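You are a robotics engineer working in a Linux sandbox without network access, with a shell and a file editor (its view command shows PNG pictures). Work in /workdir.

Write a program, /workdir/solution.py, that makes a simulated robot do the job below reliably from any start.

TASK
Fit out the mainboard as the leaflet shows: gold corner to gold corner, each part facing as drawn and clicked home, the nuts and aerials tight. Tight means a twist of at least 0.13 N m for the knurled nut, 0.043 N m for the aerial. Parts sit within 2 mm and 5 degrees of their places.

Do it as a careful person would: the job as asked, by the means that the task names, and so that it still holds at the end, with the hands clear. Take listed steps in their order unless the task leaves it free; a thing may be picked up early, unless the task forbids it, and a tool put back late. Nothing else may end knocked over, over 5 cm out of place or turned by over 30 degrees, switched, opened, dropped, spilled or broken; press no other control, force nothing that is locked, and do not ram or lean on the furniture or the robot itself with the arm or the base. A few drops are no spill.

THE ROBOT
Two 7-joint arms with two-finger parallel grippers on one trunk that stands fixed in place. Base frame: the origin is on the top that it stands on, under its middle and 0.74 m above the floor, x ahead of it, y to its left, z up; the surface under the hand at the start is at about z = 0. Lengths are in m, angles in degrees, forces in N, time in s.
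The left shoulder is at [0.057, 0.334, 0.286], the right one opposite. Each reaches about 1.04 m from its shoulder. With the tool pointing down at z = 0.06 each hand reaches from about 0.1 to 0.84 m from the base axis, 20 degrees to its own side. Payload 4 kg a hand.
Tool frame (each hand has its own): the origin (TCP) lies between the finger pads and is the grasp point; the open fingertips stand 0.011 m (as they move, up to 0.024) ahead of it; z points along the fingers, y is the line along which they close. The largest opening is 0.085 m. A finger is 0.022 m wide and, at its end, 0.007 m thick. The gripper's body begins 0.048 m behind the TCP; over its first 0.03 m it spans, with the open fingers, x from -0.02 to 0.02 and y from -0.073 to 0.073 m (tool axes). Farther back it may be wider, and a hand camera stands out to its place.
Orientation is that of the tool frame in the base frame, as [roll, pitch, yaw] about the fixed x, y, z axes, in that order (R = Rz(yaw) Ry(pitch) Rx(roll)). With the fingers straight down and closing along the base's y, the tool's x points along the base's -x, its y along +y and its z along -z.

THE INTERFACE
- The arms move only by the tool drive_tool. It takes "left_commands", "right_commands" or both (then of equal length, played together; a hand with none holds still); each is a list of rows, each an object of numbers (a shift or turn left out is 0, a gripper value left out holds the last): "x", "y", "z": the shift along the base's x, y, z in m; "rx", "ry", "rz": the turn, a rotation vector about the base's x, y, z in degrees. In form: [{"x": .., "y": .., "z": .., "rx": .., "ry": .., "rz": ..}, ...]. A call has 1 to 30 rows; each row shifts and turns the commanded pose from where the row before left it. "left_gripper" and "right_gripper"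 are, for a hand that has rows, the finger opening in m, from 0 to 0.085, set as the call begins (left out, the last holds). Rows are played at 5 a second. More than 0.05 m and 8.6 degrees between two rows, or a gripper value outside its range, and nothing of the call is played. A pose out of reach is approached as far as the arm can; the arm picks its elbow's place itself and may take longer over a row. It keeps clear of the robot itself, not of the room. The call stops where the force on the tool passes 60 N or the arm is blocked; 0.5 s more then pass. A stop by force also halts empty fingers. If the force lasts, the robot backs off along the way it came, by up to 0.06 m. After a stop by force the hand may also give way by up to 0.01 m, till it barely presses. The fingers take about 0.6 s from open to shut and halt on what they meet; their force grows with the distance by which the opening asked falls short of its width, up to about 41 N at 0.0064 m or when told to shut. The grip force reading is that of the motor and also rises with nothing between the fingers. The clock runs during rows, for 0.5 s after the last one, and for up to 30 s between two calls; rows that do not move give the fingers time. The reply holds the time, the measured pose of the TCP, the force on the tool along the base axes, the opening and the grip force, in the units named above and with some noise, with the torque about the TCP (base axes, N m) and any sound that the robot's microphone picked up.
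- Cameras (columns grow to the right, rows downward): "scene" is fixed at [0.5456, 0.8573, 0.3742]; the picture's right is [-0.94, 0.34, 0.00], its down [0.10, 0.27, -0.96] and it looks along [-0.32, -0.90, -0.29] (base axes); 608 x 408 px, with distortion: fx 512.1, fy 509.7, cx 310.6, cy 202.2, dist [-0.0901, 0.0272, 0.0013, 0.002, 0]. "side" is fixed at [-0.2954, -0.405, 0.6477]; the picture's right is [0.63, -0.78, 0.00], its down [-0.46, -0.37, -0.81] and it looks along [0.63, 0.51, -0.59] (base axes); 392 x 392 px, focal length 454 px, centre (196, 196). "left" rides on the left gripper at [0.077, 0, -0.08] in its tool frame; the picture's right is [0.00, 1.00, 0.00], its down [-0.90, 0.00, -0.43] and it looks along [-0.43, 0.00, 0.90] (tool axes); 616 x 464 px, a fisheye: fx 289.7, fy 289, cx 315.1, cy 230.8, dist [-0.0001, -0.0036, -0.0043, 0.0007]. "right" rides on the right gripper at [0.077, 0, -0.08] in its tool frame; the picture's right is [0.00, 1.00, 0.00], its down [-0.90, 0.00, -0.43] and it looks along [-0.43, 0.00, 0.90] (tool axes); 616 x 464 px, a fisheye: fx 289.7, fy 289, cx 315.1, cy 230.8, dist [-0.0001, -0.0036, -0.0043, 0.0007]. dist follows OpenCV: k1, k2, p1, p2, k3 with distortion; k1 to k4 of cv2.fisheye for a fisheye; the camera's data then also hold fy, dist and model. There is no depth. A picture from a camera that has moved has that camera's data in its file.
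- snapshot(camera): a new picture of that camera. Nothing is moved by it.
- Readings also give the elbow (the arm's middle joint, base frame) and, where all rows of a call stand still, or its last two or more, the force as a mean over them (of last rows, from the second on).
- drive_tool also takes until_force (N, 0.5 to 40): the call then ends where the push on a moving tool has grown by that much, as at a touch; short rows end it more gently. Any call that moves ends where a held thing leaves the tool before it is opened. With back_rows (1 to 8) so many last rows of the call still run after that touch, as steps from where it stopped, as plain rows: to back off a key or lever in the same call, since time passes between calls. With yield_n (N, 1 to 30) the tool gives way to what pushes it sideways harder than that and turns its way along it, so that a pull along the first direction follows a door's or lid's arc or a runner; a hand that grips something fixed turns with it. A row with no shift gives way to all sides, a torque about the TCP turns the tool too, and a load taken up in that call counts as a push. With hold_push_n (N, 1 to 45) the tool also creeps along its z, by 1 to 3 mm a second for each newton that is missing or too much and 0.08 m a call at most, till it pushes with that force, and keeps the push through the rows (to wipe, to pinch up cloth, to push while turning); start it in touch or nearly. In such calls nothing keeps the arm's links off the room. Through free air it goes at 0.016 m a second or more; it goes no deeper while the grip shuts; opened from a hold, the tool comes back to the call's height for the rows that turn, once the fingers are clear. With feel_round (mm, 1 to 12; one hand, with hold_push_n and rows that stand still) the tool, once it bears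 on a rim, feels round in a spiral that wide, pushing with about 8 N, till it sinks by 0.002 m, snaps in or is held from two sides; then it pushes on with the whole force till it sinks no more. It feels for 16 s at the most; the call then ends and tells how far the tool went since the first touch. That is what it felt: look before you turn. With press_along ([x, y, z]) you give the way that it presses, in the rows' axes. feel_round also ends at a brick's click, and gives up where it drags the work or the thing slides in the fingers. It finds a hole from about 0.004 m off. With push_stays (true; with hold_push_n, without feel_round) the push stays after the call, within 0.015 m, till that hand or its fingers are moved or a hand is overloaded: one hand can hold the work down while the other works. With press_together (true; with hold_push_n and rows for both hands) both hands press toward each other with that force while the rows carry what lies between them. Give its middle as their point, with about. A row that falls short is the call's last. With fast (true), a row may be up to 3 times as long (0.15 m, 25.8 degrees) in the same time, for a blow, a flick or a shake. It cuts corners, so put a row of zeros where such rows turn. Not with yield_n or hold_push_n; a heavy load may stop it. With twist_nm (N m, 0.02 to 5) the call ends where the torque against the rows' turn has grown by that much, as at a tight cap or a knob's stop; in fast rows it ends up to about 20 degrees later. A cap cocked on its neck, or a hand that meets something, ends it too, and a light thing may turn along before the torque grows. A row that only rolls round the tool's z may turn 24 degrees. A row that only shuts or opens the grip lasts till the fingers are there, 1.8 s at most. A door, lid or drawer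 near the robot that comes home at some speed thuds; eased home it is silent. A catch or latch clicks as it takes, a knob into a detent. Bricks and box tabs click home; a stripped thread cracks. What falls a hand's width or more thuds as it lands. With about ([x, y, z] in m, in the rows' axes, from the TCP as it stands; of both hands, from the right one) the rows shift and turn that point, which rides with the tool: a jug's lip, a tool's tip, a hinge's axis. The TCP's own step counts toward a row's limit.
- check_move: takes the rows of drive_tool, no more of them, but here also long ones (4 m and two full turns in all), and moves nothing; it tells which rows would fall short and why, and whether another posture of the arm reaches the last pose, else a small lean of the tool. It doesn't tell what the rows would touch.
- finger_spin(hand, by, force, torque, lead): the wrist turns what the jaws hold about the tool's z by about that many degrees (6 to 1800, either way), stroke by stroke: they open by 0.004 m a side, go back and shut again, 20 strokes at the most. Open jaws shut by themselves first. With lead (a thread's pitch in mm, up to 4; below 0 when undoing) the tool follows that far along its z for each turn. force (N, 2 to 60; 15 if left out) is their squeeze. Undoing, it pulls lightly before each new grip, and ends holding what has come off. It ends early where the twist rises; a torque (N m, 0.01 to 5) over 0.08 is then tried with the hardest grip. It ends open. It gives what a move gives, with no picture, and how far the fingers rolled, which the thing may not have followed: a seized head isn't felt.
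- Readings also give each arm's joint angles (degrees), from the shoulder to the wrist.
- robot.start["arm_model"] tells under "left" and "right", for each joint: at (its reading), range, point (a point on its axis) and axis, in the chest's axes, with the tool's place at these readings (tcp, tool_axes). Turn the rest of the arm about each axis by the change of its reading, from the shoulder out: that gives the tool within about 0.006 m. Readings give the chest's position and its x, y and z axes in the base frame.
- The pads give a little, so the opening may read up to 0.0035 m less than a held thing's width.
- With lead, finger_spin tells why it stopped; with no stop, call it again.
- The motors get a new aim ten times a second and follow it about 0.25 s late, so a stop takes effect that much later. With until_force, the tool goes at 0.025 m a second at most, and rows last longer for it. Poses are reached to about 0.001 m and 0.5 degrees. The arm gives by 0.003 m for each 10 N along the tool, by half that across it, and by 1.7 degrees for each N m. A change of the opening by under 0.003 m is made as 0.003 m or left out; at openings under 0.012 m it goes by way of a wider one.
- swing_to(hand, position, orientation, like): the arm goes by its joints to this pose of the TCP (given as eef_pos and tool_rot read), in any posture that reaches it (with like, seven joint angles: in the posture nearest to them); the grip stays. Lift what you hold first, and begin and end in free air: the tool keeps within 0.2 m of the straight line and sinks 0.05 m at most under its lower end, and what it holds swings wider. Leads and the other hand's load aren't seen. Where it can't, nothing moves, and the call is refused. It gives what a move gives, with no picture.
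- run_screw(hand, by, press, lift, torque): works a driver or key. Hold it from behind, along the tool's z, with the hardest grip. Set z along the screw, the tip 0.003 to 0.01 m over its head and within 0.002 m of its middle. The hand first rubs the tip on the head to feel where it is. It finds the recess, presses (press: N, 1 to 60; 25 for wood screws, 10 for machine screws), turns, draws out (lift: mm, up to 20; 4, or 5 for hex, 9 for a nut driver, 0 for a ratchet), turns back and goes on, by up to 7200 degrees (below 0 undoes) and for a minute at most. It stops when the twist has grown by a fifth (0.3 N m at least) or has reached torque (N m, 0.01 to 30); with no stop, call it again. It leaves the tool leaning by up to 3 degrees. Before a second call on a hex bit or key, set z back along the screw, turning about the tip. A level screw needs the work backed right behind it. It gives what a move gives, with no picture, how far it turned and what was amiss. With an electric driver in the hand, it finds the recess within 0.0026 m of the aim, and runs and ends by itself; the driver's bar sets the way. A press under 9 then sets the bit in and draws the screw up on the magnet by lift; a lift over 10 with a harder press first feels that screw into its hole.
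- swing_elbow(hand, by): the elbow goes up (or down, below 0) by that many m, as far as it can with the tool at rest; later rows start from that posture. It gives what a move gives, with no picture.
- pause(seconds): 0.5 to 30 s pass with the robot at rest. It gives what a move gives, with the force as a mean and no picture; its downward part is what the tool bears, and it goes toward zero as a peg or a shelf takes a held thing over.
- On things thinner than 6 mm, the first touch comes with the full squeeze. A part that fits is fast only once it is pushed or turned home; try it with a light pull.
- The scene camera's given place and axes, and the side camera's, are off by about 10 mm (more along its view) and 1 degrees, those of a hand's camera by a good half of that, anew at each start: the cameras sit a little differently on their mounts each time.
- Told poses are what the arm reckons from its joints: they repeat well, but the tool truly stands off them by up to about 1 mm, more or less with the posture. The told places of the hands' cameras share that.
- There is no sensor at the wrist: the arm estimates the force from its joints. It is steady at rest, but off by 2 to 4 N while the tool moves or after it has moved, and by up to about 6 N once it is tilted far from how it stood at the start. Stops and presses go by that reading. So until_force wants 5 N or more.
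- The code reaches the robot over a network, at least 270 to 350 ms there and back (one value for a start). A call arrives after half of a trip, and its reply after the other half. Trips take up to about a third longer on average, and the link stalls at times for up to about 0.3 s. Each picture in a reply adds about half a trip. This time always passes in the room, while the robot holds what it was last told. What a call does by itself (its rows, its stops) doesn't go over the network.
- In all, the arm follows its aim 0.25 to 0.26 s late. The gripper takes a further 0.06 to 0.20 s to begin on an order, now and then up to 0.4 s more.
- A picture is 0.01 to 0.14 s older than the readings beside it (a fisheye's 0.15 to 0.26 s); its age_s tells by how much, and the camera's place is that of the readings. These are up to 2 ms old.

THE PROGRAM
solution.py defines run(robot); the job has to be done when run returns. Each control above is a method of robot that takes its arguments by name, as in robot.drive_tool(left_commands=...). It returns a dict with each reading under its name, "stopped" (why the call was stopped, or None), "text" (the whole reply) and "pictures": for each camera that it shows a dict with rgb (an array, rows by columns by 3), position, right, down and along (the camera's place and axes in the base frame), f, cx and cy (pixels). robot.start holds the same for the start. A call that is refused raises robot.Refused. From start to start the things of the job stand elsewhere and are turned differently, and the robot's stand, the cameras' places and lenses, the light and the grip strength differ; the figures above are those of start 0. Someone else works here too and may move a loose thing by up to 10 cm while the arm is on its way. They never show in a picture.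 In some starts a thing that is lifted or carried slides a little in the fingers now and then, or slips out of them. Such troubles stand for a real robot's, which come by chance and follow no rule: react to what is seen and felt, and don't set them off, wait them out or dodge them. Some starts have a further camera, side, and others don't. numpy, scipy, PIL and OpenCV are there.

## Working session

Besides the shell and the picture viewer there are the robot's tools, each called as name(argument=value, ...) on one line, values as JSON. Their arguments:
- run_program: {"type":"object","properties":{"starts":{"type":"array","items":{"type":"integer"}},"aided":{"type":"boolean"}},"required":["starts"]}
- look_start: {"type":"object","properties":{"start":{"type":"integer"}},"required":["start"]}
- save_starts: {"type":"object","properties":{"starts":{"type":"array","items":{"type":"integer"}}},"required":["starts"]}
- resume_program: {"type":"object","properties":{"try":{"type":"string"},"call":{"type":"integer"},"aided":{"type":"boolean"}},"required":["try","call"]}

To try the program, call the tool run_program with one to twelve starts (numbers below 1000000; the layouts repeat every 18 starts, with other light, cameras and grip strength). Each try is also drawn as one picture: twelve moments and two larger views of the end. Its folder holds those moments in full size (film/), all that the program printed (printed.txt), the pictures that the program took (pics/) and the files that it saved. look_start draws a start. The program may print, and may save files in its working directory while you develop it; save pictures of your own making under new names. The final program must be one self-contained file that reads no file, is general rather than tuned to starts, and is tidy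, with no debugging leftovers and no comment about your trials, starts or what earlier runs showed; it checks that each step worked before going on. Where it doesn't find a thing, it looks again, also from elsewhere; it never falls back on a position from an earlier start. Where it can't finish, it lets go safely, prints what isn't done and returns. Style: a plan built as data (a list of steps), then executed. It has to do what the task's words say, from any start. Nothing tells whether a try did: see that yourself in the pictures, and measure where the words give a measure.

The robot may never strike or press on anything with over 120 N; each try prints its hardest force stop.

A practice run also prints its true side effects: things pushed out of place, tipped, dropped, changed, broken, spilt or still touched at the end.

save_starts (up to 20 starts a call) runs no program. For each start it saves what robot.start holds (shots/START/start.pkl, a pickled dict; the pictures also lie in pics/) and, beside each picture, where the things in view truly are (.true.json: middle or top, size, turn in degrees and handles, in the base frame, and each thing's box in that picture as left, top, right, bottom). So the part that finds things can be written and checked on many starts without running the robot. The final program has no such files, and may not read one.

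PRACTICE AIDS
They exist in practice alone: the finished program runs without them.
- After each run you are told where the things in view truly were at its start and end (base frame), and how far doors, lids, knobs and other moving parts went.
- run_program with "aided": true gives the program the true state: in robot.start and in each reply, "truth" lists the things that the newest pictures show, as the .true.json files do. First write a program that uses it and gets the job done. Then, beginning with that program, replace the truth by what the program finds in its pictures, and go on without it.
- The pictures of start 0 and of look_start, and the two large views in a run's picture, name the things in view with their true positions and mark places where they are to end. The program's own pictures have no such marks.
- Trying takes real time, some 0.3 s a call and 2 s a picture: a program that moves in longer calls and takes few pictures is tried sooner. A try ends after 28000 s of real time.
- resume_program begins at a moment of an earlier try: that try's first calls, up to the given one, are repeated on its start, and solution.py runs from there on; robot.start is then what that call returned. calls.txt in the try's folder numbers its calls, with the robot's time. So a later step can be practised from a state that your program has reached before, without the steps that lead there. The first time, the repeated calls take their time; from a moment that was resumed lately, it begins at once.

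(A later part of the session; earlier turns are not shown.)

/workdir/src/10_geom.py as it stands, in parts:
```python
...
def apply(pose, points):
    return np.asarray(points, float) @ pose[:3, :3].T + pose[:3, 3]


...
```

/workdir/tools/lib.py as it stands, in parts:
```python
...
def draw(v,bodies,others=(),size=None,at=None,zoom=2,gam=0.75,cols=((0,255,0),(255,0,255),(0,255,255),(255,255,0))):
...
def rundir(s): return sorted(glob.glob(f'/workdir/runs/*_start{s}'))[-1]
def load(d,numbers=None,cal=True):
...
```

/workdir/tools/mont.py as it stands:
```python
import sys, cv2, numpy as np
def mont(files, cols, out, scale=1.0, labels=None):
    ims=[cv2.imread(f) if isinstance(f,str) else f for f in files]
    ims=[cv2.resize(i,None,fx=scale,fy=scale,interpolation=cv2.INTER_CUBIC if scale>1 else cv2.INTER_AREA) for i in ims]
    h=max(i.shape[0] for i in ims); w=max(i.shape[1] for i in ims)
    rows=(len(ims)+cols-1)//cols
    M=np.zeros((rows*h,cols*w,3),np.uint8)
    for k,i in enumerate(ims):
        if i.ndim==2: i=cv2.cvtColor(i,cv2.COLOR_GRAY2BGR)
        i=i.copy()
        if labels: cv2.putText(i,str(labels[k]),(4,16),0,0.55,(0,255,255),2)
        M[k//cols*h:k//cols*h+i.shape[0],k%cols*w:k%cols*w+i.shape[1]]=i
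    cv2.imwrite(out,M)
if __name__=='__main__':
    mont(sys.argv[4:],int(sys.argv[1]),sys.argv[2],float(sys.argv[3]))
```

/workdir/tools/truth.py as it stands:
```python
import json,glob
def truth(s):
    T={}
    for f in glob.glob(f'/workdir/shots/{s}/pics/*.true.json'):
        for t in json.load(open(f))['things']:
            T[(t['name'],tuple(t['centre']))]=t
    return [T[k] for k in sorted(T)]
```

```bash
cd /workdir; s=18;  awk '/STEP.*nut/{n++} n==1' runs/023_start$s/log.txt | cut -c1-250 | sed -n '/^FIT taker/,$p' | head -64 | grep -v swing; echo; s=21;  awk '/STEP.*nut/{n++} n==1' runs/023_start$s/log.txt | cut -c1-250 | grep -v 'swing\|drive . n[0-9]*  p\|look' | head -70
```

```text
FIT taker [ 1.34 -1.47  1.02] knurled nut v54 s0.14 o0.04 c0.51 at [379.   9. 250.] err [ 1.4 -1.3 -9.2] yaw -90 tilt 52/52
    779 drive l n2  p[379.7  55.1 286.3] q[ 32  14  32 122 -68  69  40] Fz1.7 w32.0 
    782 drive l n3 {'until_force': 8} p[379.6  30.3 266.5] q[ 34  17  30 123 -72  66  42] Fz3.0 w32.4 
    783 drive l n1 {'left_gripper': 0.0} p[379.5  28.7 269.5] q[ 34  17  30 123 -72  66  42] Fz6.5 w20.0 
    785 drive r n1 {'right_gripper': 0.023} p[378.4 -11.6 259. ] q[-20  23 -43 122 -60  39 -60] Fz-0.7 w22.8 
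    788 drive r n8  p[378.1 -92.6 323.5] q[-34  12 -38 117 -52  62 -64] Fz1.5 w22.8 
    796 drive l n14  p[154.8 107.1 124.3] q[ 68  10   2 138   0  32 -35] Fz1.9 w19.6 
  look 55 left
FIT held [0.14 0.12 0.12 0.1  0.11 0.1  0.11] d[ 0.07  0.03  0.18 -0.   -0.   -0.  ] knurled nut v55 s0.14 o0.06 c0.32 at [156. 108.  96.] err [ 1.8 -1.4 -6.1] yaw -101 tilt 0/0
BOARD v55 s0.62 [ 0.56 -0.66 -0.15  0.03  0.05 -0.06]
    800 drive l n2  p[153.9 106.6  96. ] q[ 70  15   4 140  -3  24 -33] Fz1.9 w19.6 
    801 drive l n2  p[154.  106.4  96.1] q[ 70  15   4 140  -3  24 -32] Fz1.8 w19.6 
    802 drive l n2  p[154.9 105.8  96.1] q[ 70  16   4 140  -2  25 -33] Fz1.5 w19.6 
    803 drive l n2  p[154.6 107.1  95.1] q[ 70  15   4 140  -3  24 -32] Fz1.1 w19.6 
  look 56 left
FIT held [0.14 0.14 0.14 0.13 0.14 0.15 0.15] d[ 0.12  0.02  0.69 -0.   -0.03  0.  ] knurled nut v56 s0.14 o0.05 c0.39 at [155. 107.  67.] err [ 1.5 -1.1 -7.2] yaw -101 tilt 0/0
BOARD v56 s0.59 [-0.14 -0.37  0.06  0.06  0.01 -0.03]
    807 drive l n2  p[153.6 106.2  88.7] q[ 71  17   4 141  -2  22 -34] Fz3.1 w19.6 
    808 drive l n2  p[153.9 106.2  88.7] q[ 70  17   4 141  -3  22 -32] Fz3.3 w19.6 
    809 drive l n2  p[153.8 107.1  88.3] q[ 70  17   4 141  -3  22 -32] Fz2.4 w19.6 
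    810 drive l n2  p[154.3 106.7  88.1] q[ 71  17   4 141  -2  22 -34] Fz2.0 w19.6 
    813 drive l n9 {'until_force': 6} p[154.5 106.6  78.2] q[ 71  19   4 142  -2  19 -33] Fz2.7 w19.6 stopped in row 7 (left hand): UF
GAP 2.8
    837 finge l n0 {'by': 1080, 'force': 15, 'torque': 0.18, 'lead': 1.0} p[154.1 106.4  75.1] q[ 45  22 -28 141  29  21  33] Fz2.5 w0.0 fingers rolled: 280.0|strokes: 2|stopped: the grip shut on nothing
GAP -0.3
    839 finge l n0 {'by': 1080, 'force': 15, 'torque': 0.18, 'lead': 1.0} p[154.1 106.4  75.1] q[ 45  22 -28 141  29  21  33] Fz2.5 w0.0 fingers rolled: 0.0|strokes: 0|stopped: the jaws are shut, and hold nothing
GAP -0.3
    841 finge l n0 {'by': 1080, 'force': 15, 'torque': 0.18, 'lead': 1.0} p[154.1 106.4  75.1] q[ 45  22 -28 141  29  21  33] Fz2.5 w0.0 fingers rolled: 0.0|strokes: 0|stopped: the jaws are shut, and hold nothing
GAP -0.3
    844 finge l n0 {'by': 1080, 'force': 15, 'torque': 0.18, 'lead': 1.0} p[154.1 106.4  75.1] q[ 45  22 -28 141  29  21  33] Fz2.5 w0.0 fingers rolled: 0.0|strokes: 0|stopped: the jaws are shut, and hold nothing
GAP -0.3
    846 finge l n0 {'by': 1080, 'force': 15, 'torque': 0.18, 'lead': 1.0} p[154.1 106.4  75.1] q[ 45  22 -28 141  29  21  33] Fz2.6 w0.0 fingers rolled: 0.0|strokes: 0|stopped: the jaws are shut, and hold nothing
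GAP -0.3
    848 finge l n0 {'by': 1080, 'force': 15, 'torque': 0.18, 'lead': 1.0} p[154.1 106.4  75.1] q[ 45  22 -28 141  29  21  33] Fz2.5 w0.0 fingers rolled: 0.0|strokes: 0|stopped: the jaws are shut, and hold nothing
GAP -0.3
    851 finge l n0 {'by': 1080, 'force': 15, 'torque': 0.18, 'lead': 1.0} p[154.1 106.4  75.1] q[ 45  22 -28 141  29  21  33] Fz2.5 w0.0 fingers rolled: 0.0|strokes: 0|stopped: the jaws are shut, and hold nothing
GAP -0.3
    853 finge l n0 {'by': 1080, 'force': 15, 'torque': 0.18, 'lead': 1.0} p[154.1 106.4  75.1] q[ 45  22 -28 141  29  21  33] Fz2.5 w0.0 fingers rolled: 0.0|strokes: 0|stopped: the jaws are shut, and hold nothing
GAP -0.3
TROUBLE it does not get tight
    854 drive l n1 {'left_gripper': 0.03} p[154.1 106.4  75.1] q[ 45  22 -28 141  29  21  33] Fz2.5 w29.9 
    856 drive l n5  p[153.5 107.1 124.7] q[ 33  14 -40 137  16  33  46] Fz0.3 w29.9 
    858 drive l n1 {'left_gripper': 0.085} p[153.4 107.1 124.4] q[ 33  14 -40 137  16  33  46] Fz0.3 w85.1 
    860 drive l n3  p[153.  106.8 210.5] q[ 21  -1 -44 127  -1  53  66] Fz0.5 w85.1 
    864 drive l n3  p[179.7  43.7 221.1] q[ 30  10 -42 116   8  57 104] Fz1.4 w85.1 
  look 57 left
    868 drive l n4  p[179.5  44.4 330.7] q[ 26   2 -42 101   1  78 112] Fz0.9 w85.1 
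    877 drive l n5  p[202.3  30.6 221.5] q[ 74   9  11 114  -2  57  -2] Fz3.3 w85.1 
  look 58 left
BOARD v57 s0.63 [-0.58  0.74 -0.22 -0.02 -0.09 -0.02]
    880 drive l n4  p[202.5  31.1 329.7] q[73  3 10 99  0 78 -4] Fz0.7 w85.1 
    885 drive l n5  p[161.3  93.7 209.7] q[ 50   1 -16 125   0  54  -7] Fz3.2 w85.1 
  look 59 left
    896 drive l n3  p[138.3 106.8 209.6] q[ 28  -2 -40 128  -1  54 112] Fz1.6 w85.1 
  look 60 left
    912 drive l n3  p[162.  119.8 210.1] q[  18   -2  -44  128   -2   54 -121] Fz1.9 w85.1 
  look 61 left
    924 drive l n4  p[161.7 120.2 330.1] q[  20  -12  -34  110   -7   80 -112] Fz1.2 w85.1 

STEP Step(kind='knurled nut', seat=(-62, -42, 33), action='screw', amount=0.18)
PICK knurled nut 5.3 0.4 right 29 [ 0.44 -0.21  0.03] [ 0.  0. -1.] pass
    734 drive r n1 {'right_gripper': 0.029} p[ 436.5 -206.5  329.7] q[ 15  12  -4  89   1  79 100] Fz0.0 w29.2 
FIT hover knurled nut v52 s0.49 o0.28 c0.84 at [ 442. -216.   10.] err [0.4 0.5 0.2] yaw -11 tilt 90/90
    741 drive r n3 {'until_force': 8} p[ 437.1 -205.9   26. ] q[ 15  38  -4 116   5  26  97] Fz1.3 w29.2 
    743 drive r n1 {'right_gripper': 0.0} p[ 437.3 -205.9   26.2] q[ 15  38  -4 116   5  26  97] Fz1.0 w12.9 
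MEETING -0.1 [ 0.   -0.71 -0.71] [ 0.    0.71 -0.71]
FIT held [0.4  0.35 0.3  0.45 0.33 0.28 0.24] d[-0.05  0.03  8.44 -0.    0.01 -0.01] knurled nut v53 s0.45 o0.26 c0.75 at [380.  11. 253.] err [-0.4  0.3 -8.5] yaw -2 tilt 45/45
    758 drive l n1 {'left_gripper': 0.032} p[299.7 559.9 359.7] q[-5  2 41 95 -1 83  7] Fz-0.1 w32.0 
FIT taker [-1.61  0.6  -1.5 ] knurled nut v54 s0.28 o0.14 c0.55 at [378.  12. 251.] err [ -2.    0.9 -10. ] yaw -2 tilt 45/45
    775 drive l n3 {'until_force': 8} p[377.4  30.6 269.7] q[ 38  12  29 120 -63  58 -61] Fz0.3 w32.0 
    784 drive l n1 {'left_gripper': 0.0} p[378.4  30.9 270.3] q[ 38  12  29 120 -63  58 -61] Fz0.1 w25.2 
    786 drive l n1 {'left_gripper': 0.032} p[377.9  30.6 270.7] q[ 39  12  29 120 -62  59 -62] Fz0.2 w32.0 
TROUBLE the fingers did not get it
FIT held [0.25 0.3  0.3  0.23 0.23 0.16 0.21] d[ 0.02  0.05  3.33 -0.02  0.02 -0.  ] knurled nut v55 s0.30 o0.18 c0.50 at [ 440. -256.   57.] err [-0.1 -6.  -9. ] yaw -34 tilt 90/90
    806 drive r n13 {'until_force': 5} p[ 439.8 -260.5   31.3] q[ 29  38  26 119 -32  30 -69] Fz1.0 w12.9 
    807 drive r n1 {'right_gripper': 0.023} p[ 439.8 -260.5   31.2] q[ 29  38  26 119 -32  30 -69] Fz1.4 w23.5 
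    811 drive r n1 {'right_gripper': 0.085} p[ 439.5 -260.9   80.8] q[ 33  32  31 117 -26  38 -74] Fz0.7 w85.3 
BOARD v56 s0.61 [-0.23 -0.08 -0.25 -0.08  0.02  0.18]
PICK knurled nut 6.1 1.2 left 29 [ 0.16 -0.02  0.03] [-0. -0. -1.] pass
    846 drive l n1 {'left_gripper': 0.029} p[160.  -18.1 329.5] q[ 36  12 -46  93   9  79   0] Fz0.1 w29.2 
FIT hover knurled nut v58 s0.54 o0.36 c0.81 at [159.  -9.  10.] err [ 0.4 -1.6  0.2] yaw 33 tilt 90/90
    857 drive l n3 {'until_force': 8} p[160.4 -19.2  26.2] q[ 54  39 -27 121  37  27 -25] Fz0.9 w29.2 
    861 drive l n1 {'left_gripper': 0.0} p[160.2 -19.6  26.2] q[ 55  39 -26 121  38  28 -26] Fz-1.2 w12.9 
MEETING -0.1 [ 0.    0.71 -0.71] [ 0.   -0.71 -0.71]
FIT held [0.38 0.33 0.42 0.41 0.28 0.27 0.24] d[-0.04  0.01  7.65 -0.01  0.13  0.  ] knurled nut v59 s0.42 o0.24 c0.74 at [378. -11. 251.] err [ 0.4  1.1 -8.5] yaw -180 tilt 45/45
    876 drive r n1 {'right_gripper': 0.032} p[ 299.8 -560.3  360.1] q[-2  2 44 95 -2 83  7] Fz0.8 w32.3 
FIT taker [-0.7   0.85  1.98] knurled nut v60 s0.31 o0.13 c0.76 at [378. -10. 253.] err [-0.3  2.  -6.5] yaw 179 tilt 45/45
    892 drive r n3 {'until_force': 8} p[377.6 -29.3 272.5] q[ 39  13  30 119 -62  60 -61] Fz0.8 w32.3 
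    894 drive r n1 {'right_gripper': 0.0} p[378.  -30.5 273.2] q[ 39  13  30 119 -62  60 -61] Fz2.1 w20.1 
    895 drive l n1 {'left_gripper': 0.023} p[378.5   8.8 262.7] q[  6  15 -14 118 -58  47 -68] Fz0.0 w23.5 
FIT held [0.15 0.16 0.15 0.14 0.13 0.16 0.14] d[ 0.16 -0.    1.01 -0.01 -0.02 -0.  ] knurled nut v61 s0.15 o0.06 c0.35 at [263.   2.  95.] err [ 2.9  1.6 -4.7] yaw 180 tilt 0/0
BOARD v61 s0.63 [ 0.23  0.13  0.38  0.01  0.03 -0.04]
FIT held [0.16 0.16 0.12 0.09 0.13 0.13 0.11] d[ 0.06 -0.02  0.61  0.   -0.    0.  ] knurled nut v62 s0.16 o0.08 c0.32 at [261.   3.  68.] err [ 2.2  1.6 -5.6] yaw -180 tilt 0/0
BOARD v62 s0.62 [-0.09 -0.26 -0.05  0.03 -0.01  0.01]
    924 drive r n10 {'until_force': 6} p[261.6   2.3  79.8] q[ 65  30   9 116  -8  35 -22] Fz-0.5 w20.1 stopped in row 9 (right hand): UF
GAP 3.6
    946 finge r n0 {'by': 1080, 'force': 15, 'torque': 0.18, 'lead': 1.0} p[261.5   2.5  76.7] q[ 63  30   6 116  -5  33 -25] Fz-0.8 w0.0 fingers rolled: 180.0|strokes: 2|stopped: the grip shut on nothing
GAP 0.5
    948 finge r n0 {'by': 1080, 'force': 15, 'torque': 0.18, 'lead': 1.0} p[261.5   2.5  76.7] q[ 63  30   6 116  -5  33 -25] Fz-0.8 w0.0 fingers rolled: 0.0|strokes: 0|stopped: the jaws are shut, and hold nothing
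GAP 0.5
    950 finge r n0 {'by': 1080, 'force': 15, 'torque': 0.18, 'lead': 1.0} p[261.5   2.5  76.7] q[ 63  30   6 116  -5  33 -25] Fz-0.8 w0.0 fingers rolled: 0.0|strokes: 0|stopped: the jaws are shut, and hold nothing
GAP 0.5
    952 finge r n0 {'by': 1080, 'force': 15, 'torque': 0.18, 'lead': 1.0} p[261.5   2.5  76.7] q[ 63  30   6 116  -5  33 -25] Fz-0.8 w0.0 fingers rolled: 0.0|strokes: 0|stopped: the jaws are shut, and hold nothing
GAP 0.5
    955 finge r n0 {'by': 1080, 'force': 15, 'torque': 0.18, 'lead': 1.0} p[261.5   2.5  76.7] q[ 63  30   6 116  -5  33 -25] Fz-0.8 w0.0 fingers rolled: 0.0|strokes: 0|stopped: the jaws are shut, and hold nothing
GAP 0.5
    957 finge r n0 {'by': 1080, 'force': 15, 'torque': 0.18, 'lead': 1.0} p[261.5   2.5  76.7] q[ 63  30   6 116  -5  33 -25] Fz-0.7 w0.0 fingers rolled: 0.0|strokes: 0|stopped: the jaws are shut, and hold nothing
GAP 0.5
    959 finge r n0 {'by': 1080, 'force': 15, 'torque': 0.18, 'lead': 1.0} p[261.5   2.5  76.7] q[ 63  30   6 116  -5  33 -25] Fz-0.8 w0.0 fingers rolled: 0.0|strokes: 0|stopped: the jaws are shut, and hold nothing
GAP 0.5
    962 finge r n0 {'by': 1080, 'force': 15, 'torque': 0.18, 'lead': 1.0} p[261.5   2.5  76.7] q[ 63  30   6 116  -5  33 -25] Fz-0.8 w0.0 fingers rolled: 0.0|strokes: 0|stopped: the jaws are shut, and hold nothing
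GAP 0.5
TROUBLE it does not get tight
    963 drive r n1 {'right_gripper': 0.03} p[261.4   2.5  76.6] q[ 63  30   6 116  -5  33 -25] Fz-0.8 w29.9 
    966 drive r n1 {'right_gripper': 0.085} p[261.1   2.9 126.4] q[ 64  25   6 113  -4  42 -26] Fz0.0 w85.3 
BOARD v63 s0.62 [-0.14  0.11 -0.4  -0.08  0.01  0.01]
    1039 drive l n1 {'left_gripper': 0.085} p[299.8 559.8 359.6] q[-13   2  33  95  -1  83   6] Fz-1.0 w85.3 
    1078 drive r n1 {'right_gripper': 0.085} p[ 300.1 -559.9  360.2] q[-13   2  33  95  -1  84   6] Fz0.2 w85.3 
FIND knurled nut v[76, 77] guess 0.42 close 0.40 o0.24 c0.63 at [233. 359.  10.] err [-29.5 317.7 -16.8] yaw 96 tilt 90/78
FIND knurled nut v[78, 79] guess 0.37 close 0.42 o0.27 c0.67 at [233. 314.  10.] err [-29.3 272.7 -16.8] yaw -137 tilt 90/78
FIND knurled nut v[80, 81] guess 0.34 close 0.34 o0.17 c0.63 at [410. 128.  10.] err [147.6  87.1 -17. ] yaw -171 tilt 90/78
FIND knurled nut v[82, 83] guess 0.36 close 0.42 o0.16 c0.77 at [303. 331.  10.] err [ 40.8 290.1 -17. ] yaw 35 tilt 90/78
PICK knurled nut 6.0 1.3 left 29 [0.32 0.34 0.03] [-0.22 -0.13 -0.97] pass
    1229 drive l n1 {'left_gripper': 0.029} p[316.1 339.4 329.8] q[-18   4 -10 101  -5  90 -22] Fz-0.6 w28.9 
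FIT hover knurled nut v84 s0.28 o0.14 c0.58 at [306. 332.  10.] err [ 43.7 291.  -17.2] yaw 34 tilt 90/78
TROUBLE it is no longer where it was
    1234 drive l n1 {'left_gripper': 0.085} p[326.6 345.9  76.7] q[-17  29 -10 125  -2  41 -21] Fz1.4 w85.3 
BOARD v85 s0.62 [ 0.16  0.09  0.02 -0.04 -0.02 -0.15]
FIND knurled nut v[90, 91] guess 0.48 close 0.49 o0.23 c0.73 at [234. 351.   6.] err [-28.  309.6 -21.1] yaw -55 tilt 89/78
```

```bash
cd /workdir; cat > tmp/s1.py <<'EOF'
exec(open('tools/lib.py').read())
ims=[]
for s,ns in ((21,(53,54,59,60)),(18,(53,54,55,56)),(21,(55,61,62,58))):
    for v in load(rundir(s),ns):
        ims.append(draw(v,[],size=160,at=apply(v.tool,[0,0,.02]),zoom=2.2,gam=.6))
cv2.imwrite('tmp/a.png',np.vstack([np.hstack(ims[i:i+4]) for i in range(0,12,4)]))
EOF
python3 tmp/s1.py
```

```text
(no output)
```

View /workdir/tmp/a.png

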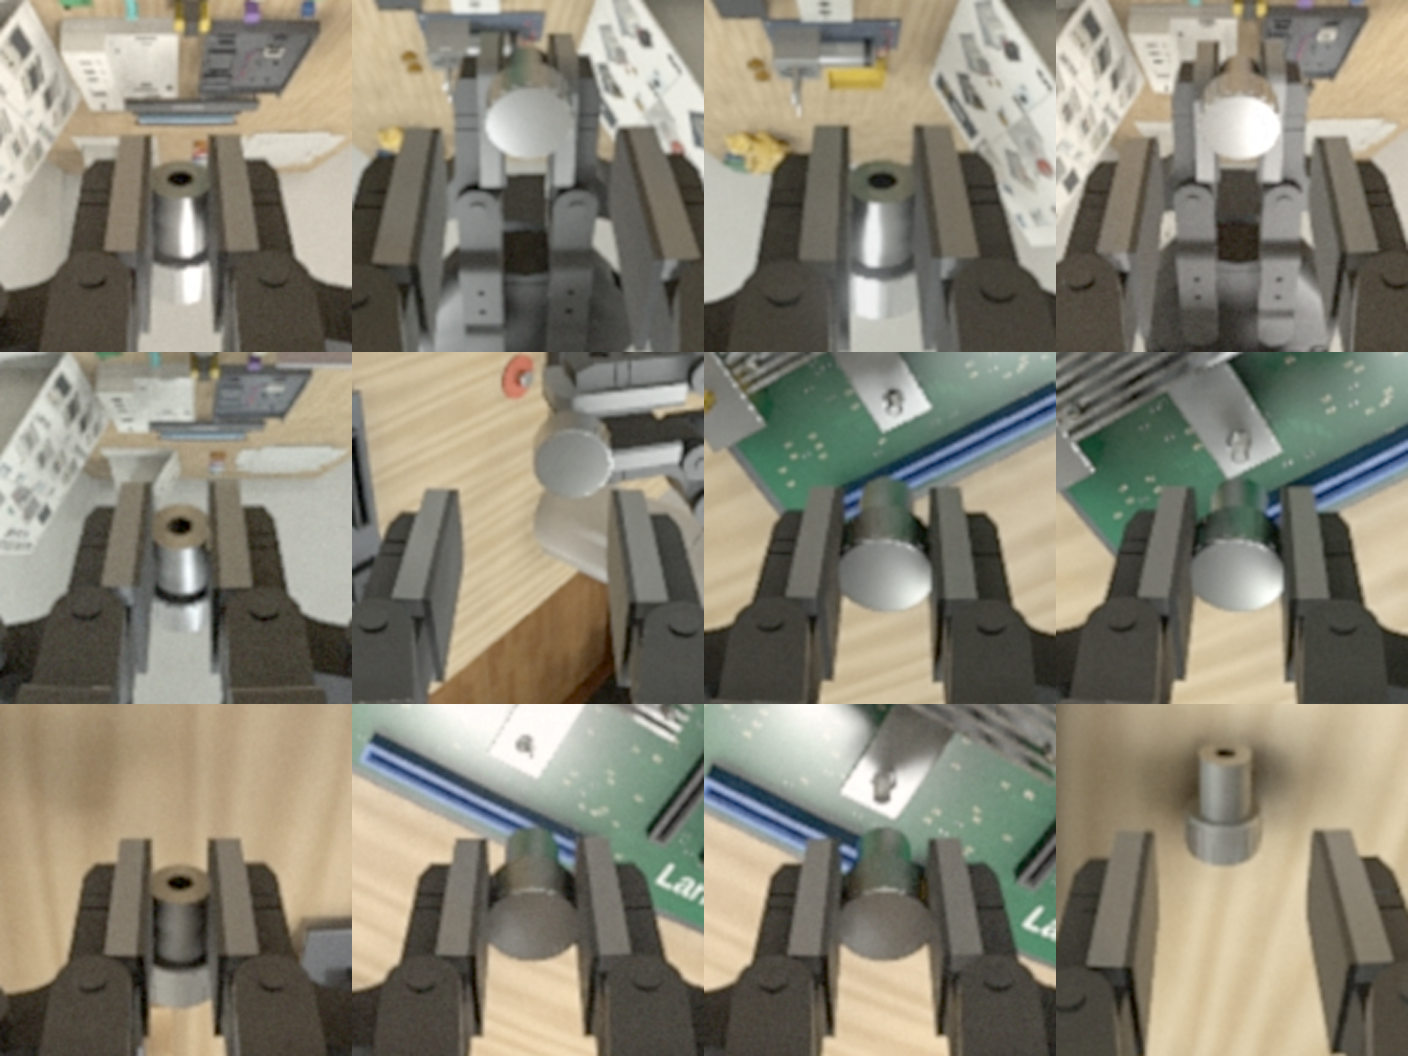

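```bash
cd /workdir && wc -l src/*.py tools/* && cat src/90_job.py
```

```text
    91 src/10_geom.py
    76 src/20_kin.py
   188 src/30_shape.py
    77 src/40_things.py
    93 src/45_kinds.py
   232 src/50_see.py
   133 src/55_find.py
   143 src/60_rig.py
   268 src/70_bench.py
   131 src/80_plan.py
   323 src/90_job.py
    19 tools/b8.py
    30 tools/base.py
    44 tools/calib.py
    30 tools/cam.py
    46 tools/dev.py
    50 tools/exp.py
    81 tools/exp2.py
    59 tools/lib.py
    47 tools/meas.py
     2 tools/mk.sh
     2 tools/mkexp.sh
    15 tools/mont.py
    10 tools/pk.py
    11 tools/side.py
     3 tools/sub.py
     7 tools/truth.py
    20 tools/vis.py
  2231 total


# ---------------------------------------------------------------- the job

Step = namedtuple("Step", "kind seat action amount")

# In the leaflet's order: the kind of part, its seat on the board (mm), and how it goes home, with what
# force (N) or twist (N m).
PLAN = [
    Step("processor", (-62, 16, 22), "lay", 8),
    Step("heat sink", (-62, 16, 28), "lay", 8),
    Step("knurled nut", (-62, -42, 33), "screw", 0.18),
    Step("knurled nut", (-62, 74, 33), "screw", 0.18),
    Step("fan", (-62, 16, 60), "click", 22),
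    Step("memory module", (0, 12, 20), "click", 30),
    Step("memory module", (25, 12, 20), "click", 30),
    Step("power module", (63, 35, 20), "click", 30),
    Step("graphics card", (-53.4, -79.45, 20), "click", 30),
    Step("drive", (110, 40, 10), "click", 30),
    Step("boot stick", (110, -55, 22), "click", 25),
    Step("aerial", (-114, -12, 33.6), "screw", 0.06),
    Step("aerial", (-114, 62, 33.6), "screw", 0.06),
]

# Things that are easy to tell are looked for first; once known, they cannot be mistaken for the others.
SEARCH_ORDER = ("graphics card", "processor", "heat sink", "fan", "power module", "aerial", "memory module",
                "boot stick", "drive", "knurled nut")
ATTEMPTS = 7


@dataclass
class Hold:
    """A part in a hand: the grip as last measured, and what is to be done with it next (fit, pass or move)."""
    hand: str
    part: Part
    grip: Grip
    aim: str


def clamped(tool, place, grip):
    """The grip that jaws get when they shut at a tool pose: they centre and square the part."""
    offset = pose_twist(inv(tool) @ place @ grip.pose) * [1, 0, 1, 0, 1, 0]
    return Grip(grip.pose @ inv(twist_pose(offset)), grip.width)


class Job:
    def __init__(self, robot):
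        self.rig = Rig(robot)
        self.bench = Bench(self.rig, [Part(KINDS[name]) for name in SEARCH_ORDER for step in PLAN if step.kind == name])
        self.planner = Planner(self.bench)
        self.hold = None

    def parts_for(self, step):
        return [part for part in self.bench.parts if part.kind.name == step.kind and part.seat is None]

    def prepare(self):
        """Find the board and the parts. The stick looks alike from both sides; it is stored facing as the memory does."""
        self.bench.survey(CHANCE.uniform(0.24, 0.27))
        for part in self.bench.parts:
            self.bench.find(part)
        stored = {part.kind.name: part for part in self.bench.parts if part.holder}
        if {"boot stick", "memory module"} <= set(stored):
            stick = stored["boot stick"]
            if stick.pose[:3, 0] @ stored["memory module"].pose[:3, 0] < 0:
                stick.pose = stick.pose @ turn("z", 180)
                stick.holder = Body(stick.holder.shape, stick.holder.pose @ turn("z", 180))

    # ---- the part in the hand

    def held_body(self):
        return Body(self.hold.part.kind.shape, self.rig.pose(self.hold.hand) @ inv(self.hold.grip.pose))

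    def holds(self, hand, grip):
        return -3.5 * MM < self.rig.width(hand) - grip.width < 2.5 * MM

    def check_hold(self):
        if not self.holds(self.hold.hand, self.hold.grip):
            raise Trouble("it is not in the fingers as it should be")

    def measure_grip(self):
        """Take a view, and see in it how far the part has slid down in the fingers."""
        self.check_hold()
        view = self.rig.look(self.hold.hand)
        shape, pose = self.held_body()
        closing = view.tool[:3, 1]
        down = unit([0, 0, -1] + closing * closing[2])
        frame = pose_of(view.tool[:3, 3] + 0.015 * view.tool[:3, 2], np.c_[np.cross(closing, down), closing, down])
        slides = (0, 3, 6, 9, 12, 16, -3)
        fits = [refine(Body(shape, shift(*slide * MM * down) @ pose), [view], (0.5, 0.2, 1.5, 0.3, 0.8, 0.3), (), (4, 2), frame)
                for slide in slides]
        fit = max(zip(fits, slides), key=lambda option: option[0].score - 0.03 * (option[1] != 0))[0]
        trace("fit", f"held {np.array([f.score for f in fits])} d{pose_twist(inv(frame) @ fit.pose @ inv(pose) @ frame) * np.repeat([1000, 57.3], 3)}", self.hold.part.kind, fit, view)
        self.hold.grip = Grip(inv(fit.pose) @ view.tool, self.hold.grip.width)
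        return view

    def let_go(self, hand, opening, back=0.05):
        """Open the fingers and draw them back."""
        self.rig.grip(hand, max(opening, self.rig.width(hand)))
        self.rig.move(hand, self.rig.pose(hand) @ shift(z=-back), step=0.015)

    def close_on(self, way, kind):
        """Go in along the fingers to a grip on a part and shut them; gives the grip that they got."""
        rig, hand = self.rig, way.hand
        rig.settle(hand, way.pose @ shift(z=-0.032))
        rig.move(hand, way.pose, until_force=8)
        if apart(rig.pose(hand), way.pose)[0] < 3 * MM:
            rig.settle(hand, way.pose)
            grip = clamped(rig.pose(hand), way.place, way.grip)
            rig.grip(hand, kind.shut * MM)
            if self.holds(hand, grip):
                return grip
        self.let_go(hand, way.opening)
        raise Trouble("the fingers did not get it")

    def first_reachable(self, hand, ways):
        for way in ways[:8]:
            if self.rig.can_visit(hand, [way.pose]):
                return way
        raise Trouble("it cannot be taken there with this grip")

    # ---- picking up, passing on, setting down

    def choose(self, step):
        """The best pick that the arm can carry out, with the hand brought over it."""
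        seat, parts = shift_mm(*step.seat), self.parts_for(step)
        for part in parts:
            if part.pose is None:
                self.bench.find_again(part, seat)
        picks = by_cost(pick for part in parts if part.pose is not None for pick in self.planner.picks(part, seat))
        for pick in picks[:10]:
            trace("pick", step.kind, f"{pick.cost:.1f} {pick.way.cost:.1f}", pick.way.hand, round(pick.way.opening * 1000), pick.way.pose[:3, 3], pick.way.pose[:3, 2], pick.aim)
            self.rig.clear_way(pick.way.hand)
            if self.rig.get_ready(pick.way.hand, [way.pose for way in (pick.way, pick.then) if way]):
                return pick
        raise Trouble("no hand can take it" if picks or all(part.pose is not None for part in parts) else "it is not to be found")

    def pick_up(self, step):
        _, part, way, aim, _ = self.choose(step)
        rig, hand = self.rig, way.hand
        part.pose = way.place
        rig.grip(hand, way.opening)
        rig.travel(hand, way.pose @ shift(z=-0.05))
        there = self.bench.follow_part(part, rig.look(hand))
        way, part.lost_near, part.pose = way._replace(place=part.pose), middle_of(part.body), None
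        if not there:
            raise Trouble("it is no longer where it was")
        self.hold = Hold(hand, part, self.close_on(way, part.kind), aim)
        if not self.in_seat(step):
            rig.move(hand, raised(rig.pose(hand), 0.03), step=0.006)
            self.check_hold()

    def hand_over(self, step):
        rig, hold = self.rig, self.hold
        giver, taker, kind = hold.hand, OTHER[hold.hand], hold.part.kind
        fitting = self.planner.fitting_grips(taker, hold.part, shift_mm(*step.seat))
        for _, way, spin in self.planner.meetings(giver, kind, hold.grip, fitting)[:12]:
            trace("meeting", f"{_:.1f}", way.pose[:3, 2], (way.place @ turn("z", -spin) @ hold.grip.pose)[:3, 2])
            if rig.can_visit(giver, [way.place @ turn("z", -spin) @ hold.grip.pose]):
                break
        else:
            raise Trouble("the hands cannot meet")
        hold.grip = Grip(turn("z", -spin) @ hold.grip.pose, hold.grip.width)
        rig.travel(giver, way.place @ hold.grip.pose)
        own_view = self.measure_grip()
        way = way._replace(place=self.held_body().pose)
        rig.grip(taker, way.opening)
        rig.swing_over(taker, way.pose @ shift(z=-0.12))
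        for distance in (0.12, 0.04):
            rig.travel(taker, way.pose @ shift(z=-distance), 0)
        view = rig.look(taker)
        fit = refine(Body(kind.shape, way.place), [view, own_view], (2, 2, 2, 2, 2, 2), [gripper(own_view.tool, hold.grip.width)], (8, 5, 3))
        trace("fit", f"taker {(middle_of(Body(kind.shape, fit.pose)) - middle_of(Body(kind.shape, way.place))) * 1000}", kind, fit, view)
        self.hold = Hold(taker, hold.part, self.close_on(way._replace(place=fit.pose), kind), "fit")
        self.let_go(giver, hold.grip.width + TO_LET_GO[0], 0.1)
        rig.clear_way(taker)

    def set_down(self):
        rig, hold = self.rig, self.hold
        way = self.first_reachable(hold.hand, self.planner.set_downs(hold.hand, hold.part, hold.grip))
        rig.travel(hold.hand, raised(way.pose, 0.05))
        self.measure_grip()
        way = way._replace(grip=hold.grip)
        rig.settle(hold.hand, raised(way.pose, 0.02))
        rig.move(hold.hand, raised(way.pose, -4 * MM), step=0.002, until_force=5)
        hold.part.pose, self.hold = levelled(self.held_body()), None
        self.let_go(hold.hand, way.opening)

    # ---- fitting

    def in_seat(self, step):
        """Whether the held part is already in its seat's mouth."""
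        kind, seat = self.hold.part.kind, self.bench.board @ shift_mm(*step.seat)
        offsets = [pose_twist(inv(place) @ self.held_body().pose) for place in kind.alike(seat)]
        return any(np.linalg.norm(offset[:2]) < 2 * MM and offset[2] < (kind.rim - 1) * MM and np.linalg.norm(offset[3:]) < 0.3
                   for offset in offsets)

    def line_up(self, step):
        """Bring the held part just over its seat; gives the way that it is to go on."""
        rig, hold = self.rig, self.hold
        hand, rim = hold.hand, hold.part.kind.rim * MM
        ways = self.planner.seatings(hand, hold.part, shift_mm(*step.seat), [hold.grip])
        if ways and self.in_seat(step):
            return min(ways, key=lambda way: apart(way.pose, rig.pose(hand))[1])
        way = self.first_reachable(hand, ways)
        seat = inv(self.bench.board) @ way.place
        rig.travel(hand, raised(way.pose, rim + 0.04))
        for height in (0.012, 0.004):
            view = self.measure_grip()
            if not self.bench.follow_board([view], [self.held_body()]):
                raise Trouble("the board is no longer where it was")
            rig.settle(hand, raised(self.bench.board @ seat @ hold.grip.pose, rim + height))
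        return way._replace(place=self.bench.board @ seat, grip=hold.grip)

    def gap(self, way):
        """How far the held part stands over its seat (mm)."""
        return (self.rig.pose(way.hand)[2, 3] - way.pose[2, 3]) / MM

    def heard_snap(self):
        return "snap" in self.rig.reading["text"].partition("heard:")[2]

    def press(self, way, force, **options):
        self.rig.drive(way.hand, [STILL] * (5 if options else 10), hold_push_n=force, press_along=[0, 0, -1], **options)
        trace("gap", round(self.gap(way), 1))
        return self.heard_snap()

    def enter(self, step, way):
        """Lower the part until it bears, and feel for the way in if that is on the rim; tells whether it snapped."""
        self.rig.move(way.hand, raised(way.pose, -3 * MM), step=0.002, until_force=6)
        trace("gap", round(self.gap(way), 1))
        if self.heard_snap() or self.gap(way) < self.hold.part.kind.rim - 2:
            return self.heard_snap()
        return self.press(way, step.amount if step.action == "click" else 10, feel_round=4)

    def lay(self, step, way):
        self.enter(step, way)
        return self.gap(way) < 2

    def click(self, step, way):
        return self.enter(step, way) or self.press(way, step.amount) or self.press(way, step.amount + 5, feel_round=4)

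    def screw(self, step, way):
        self.enter(step, way)
        if self.gap(way) > self.hold.part.kind.rim - 1:
            return False
        stops = 0
        for _ in range(8):
            text = self.rig.call("finger_spin", hand=way.hand, by=1080, force=15, torque=step.amount, lead=1.0)["text"]
            trace("gap", round(self.gap(way), 1))
            stops = stops + 1 if "rose to the torque" in text else 0
            if stops == 2:
                return True
        raise Trouble("it does not get tight")

    def fit(self, step):
        rig, bench, hold = self.rig, self.bench, self.hold
        for _ in range(3):
            way = self.line_up(step)
            if getattr(self, step.action)(step, way):
                break
            rig.move(hold.hand, raised(rig.pose(hold.hand), 0.025), step=0.005)
        else:
            raise Trouble("it does not go home")
        self.hold, hold.part.seat = None, inv(bench.board) @ way.place
        self.let_go(hold.hand, way.opening)
        views = [rig.look(hold.hand)]
        bench.follow_board(views)
        if not bench.shows_seated(hold.part, views) and not bench.shows_seated(hold.part, bench.look_at(way.place[:3, 3], 2, 0.14)):
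            hold.part.seat, hold.part.lost_near = None, way.place[:3, 3]
            raise Trouble("it does not sit as it should")

    # ---- going through the steps

    def regroup(self):
        """After a mishap: set down what is still held, get the hands clear, and look at the board again."""
        rig, hold = self.rig, self.hold
        if hold and not self.holds(hold.hand, hold.grip):
            hold.part.lost_near, self.hold = middle_of(self.held_body()), None
            self.let_go(hold.hand, hold.grip.width + TO_LET_GO[0])
        elif hold:
            rig.clear_way(hold.hand)
            self.set_down()
        self.bench.check_board()

    def advance(self, step):
        """Do the next thing that a step needs; tells whether that has finished it."""
        if self.hold is None:
            self.pick_up(step)
        elif self.hold.aim == "pass":
            self.hand_over(step)
        elif self.hold.aim == "move":
            self.set_down()
        else:
            self.fit(step)
            return True
        return False

    def carry_out(self, step):
        trace("step", step)
        for attempt in range(ATTEMPTS):
            try:
                if not self.bench.overview:
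                    self.prepare()
                elif attempt:
                    self.regroup()
                if any(self.advance(step) for _ in range(6)):
                    return True
            except Trouble as trouble:
                print(f"{step.kind}: {trouble}")
                trace("trouble", trouble)
        return False

    def finish(self):
        """Put down what is still held, and take the hands clear."""
        for action in (self.regroup,) * 2 * bool(self.hold) + tuple(partial(self.rig.park, hand) for hand in HANDS):
            with suppress(Trouble):
                action()


def run(robot):
    job = Job(robot)
    undone = list(itertools.dropwhile(job.carry_out, PLAN))
    job.finish()
    print("Not done: " + ", ".join(step.kind for step in undone) if undone else "All parts are fitted.")
```

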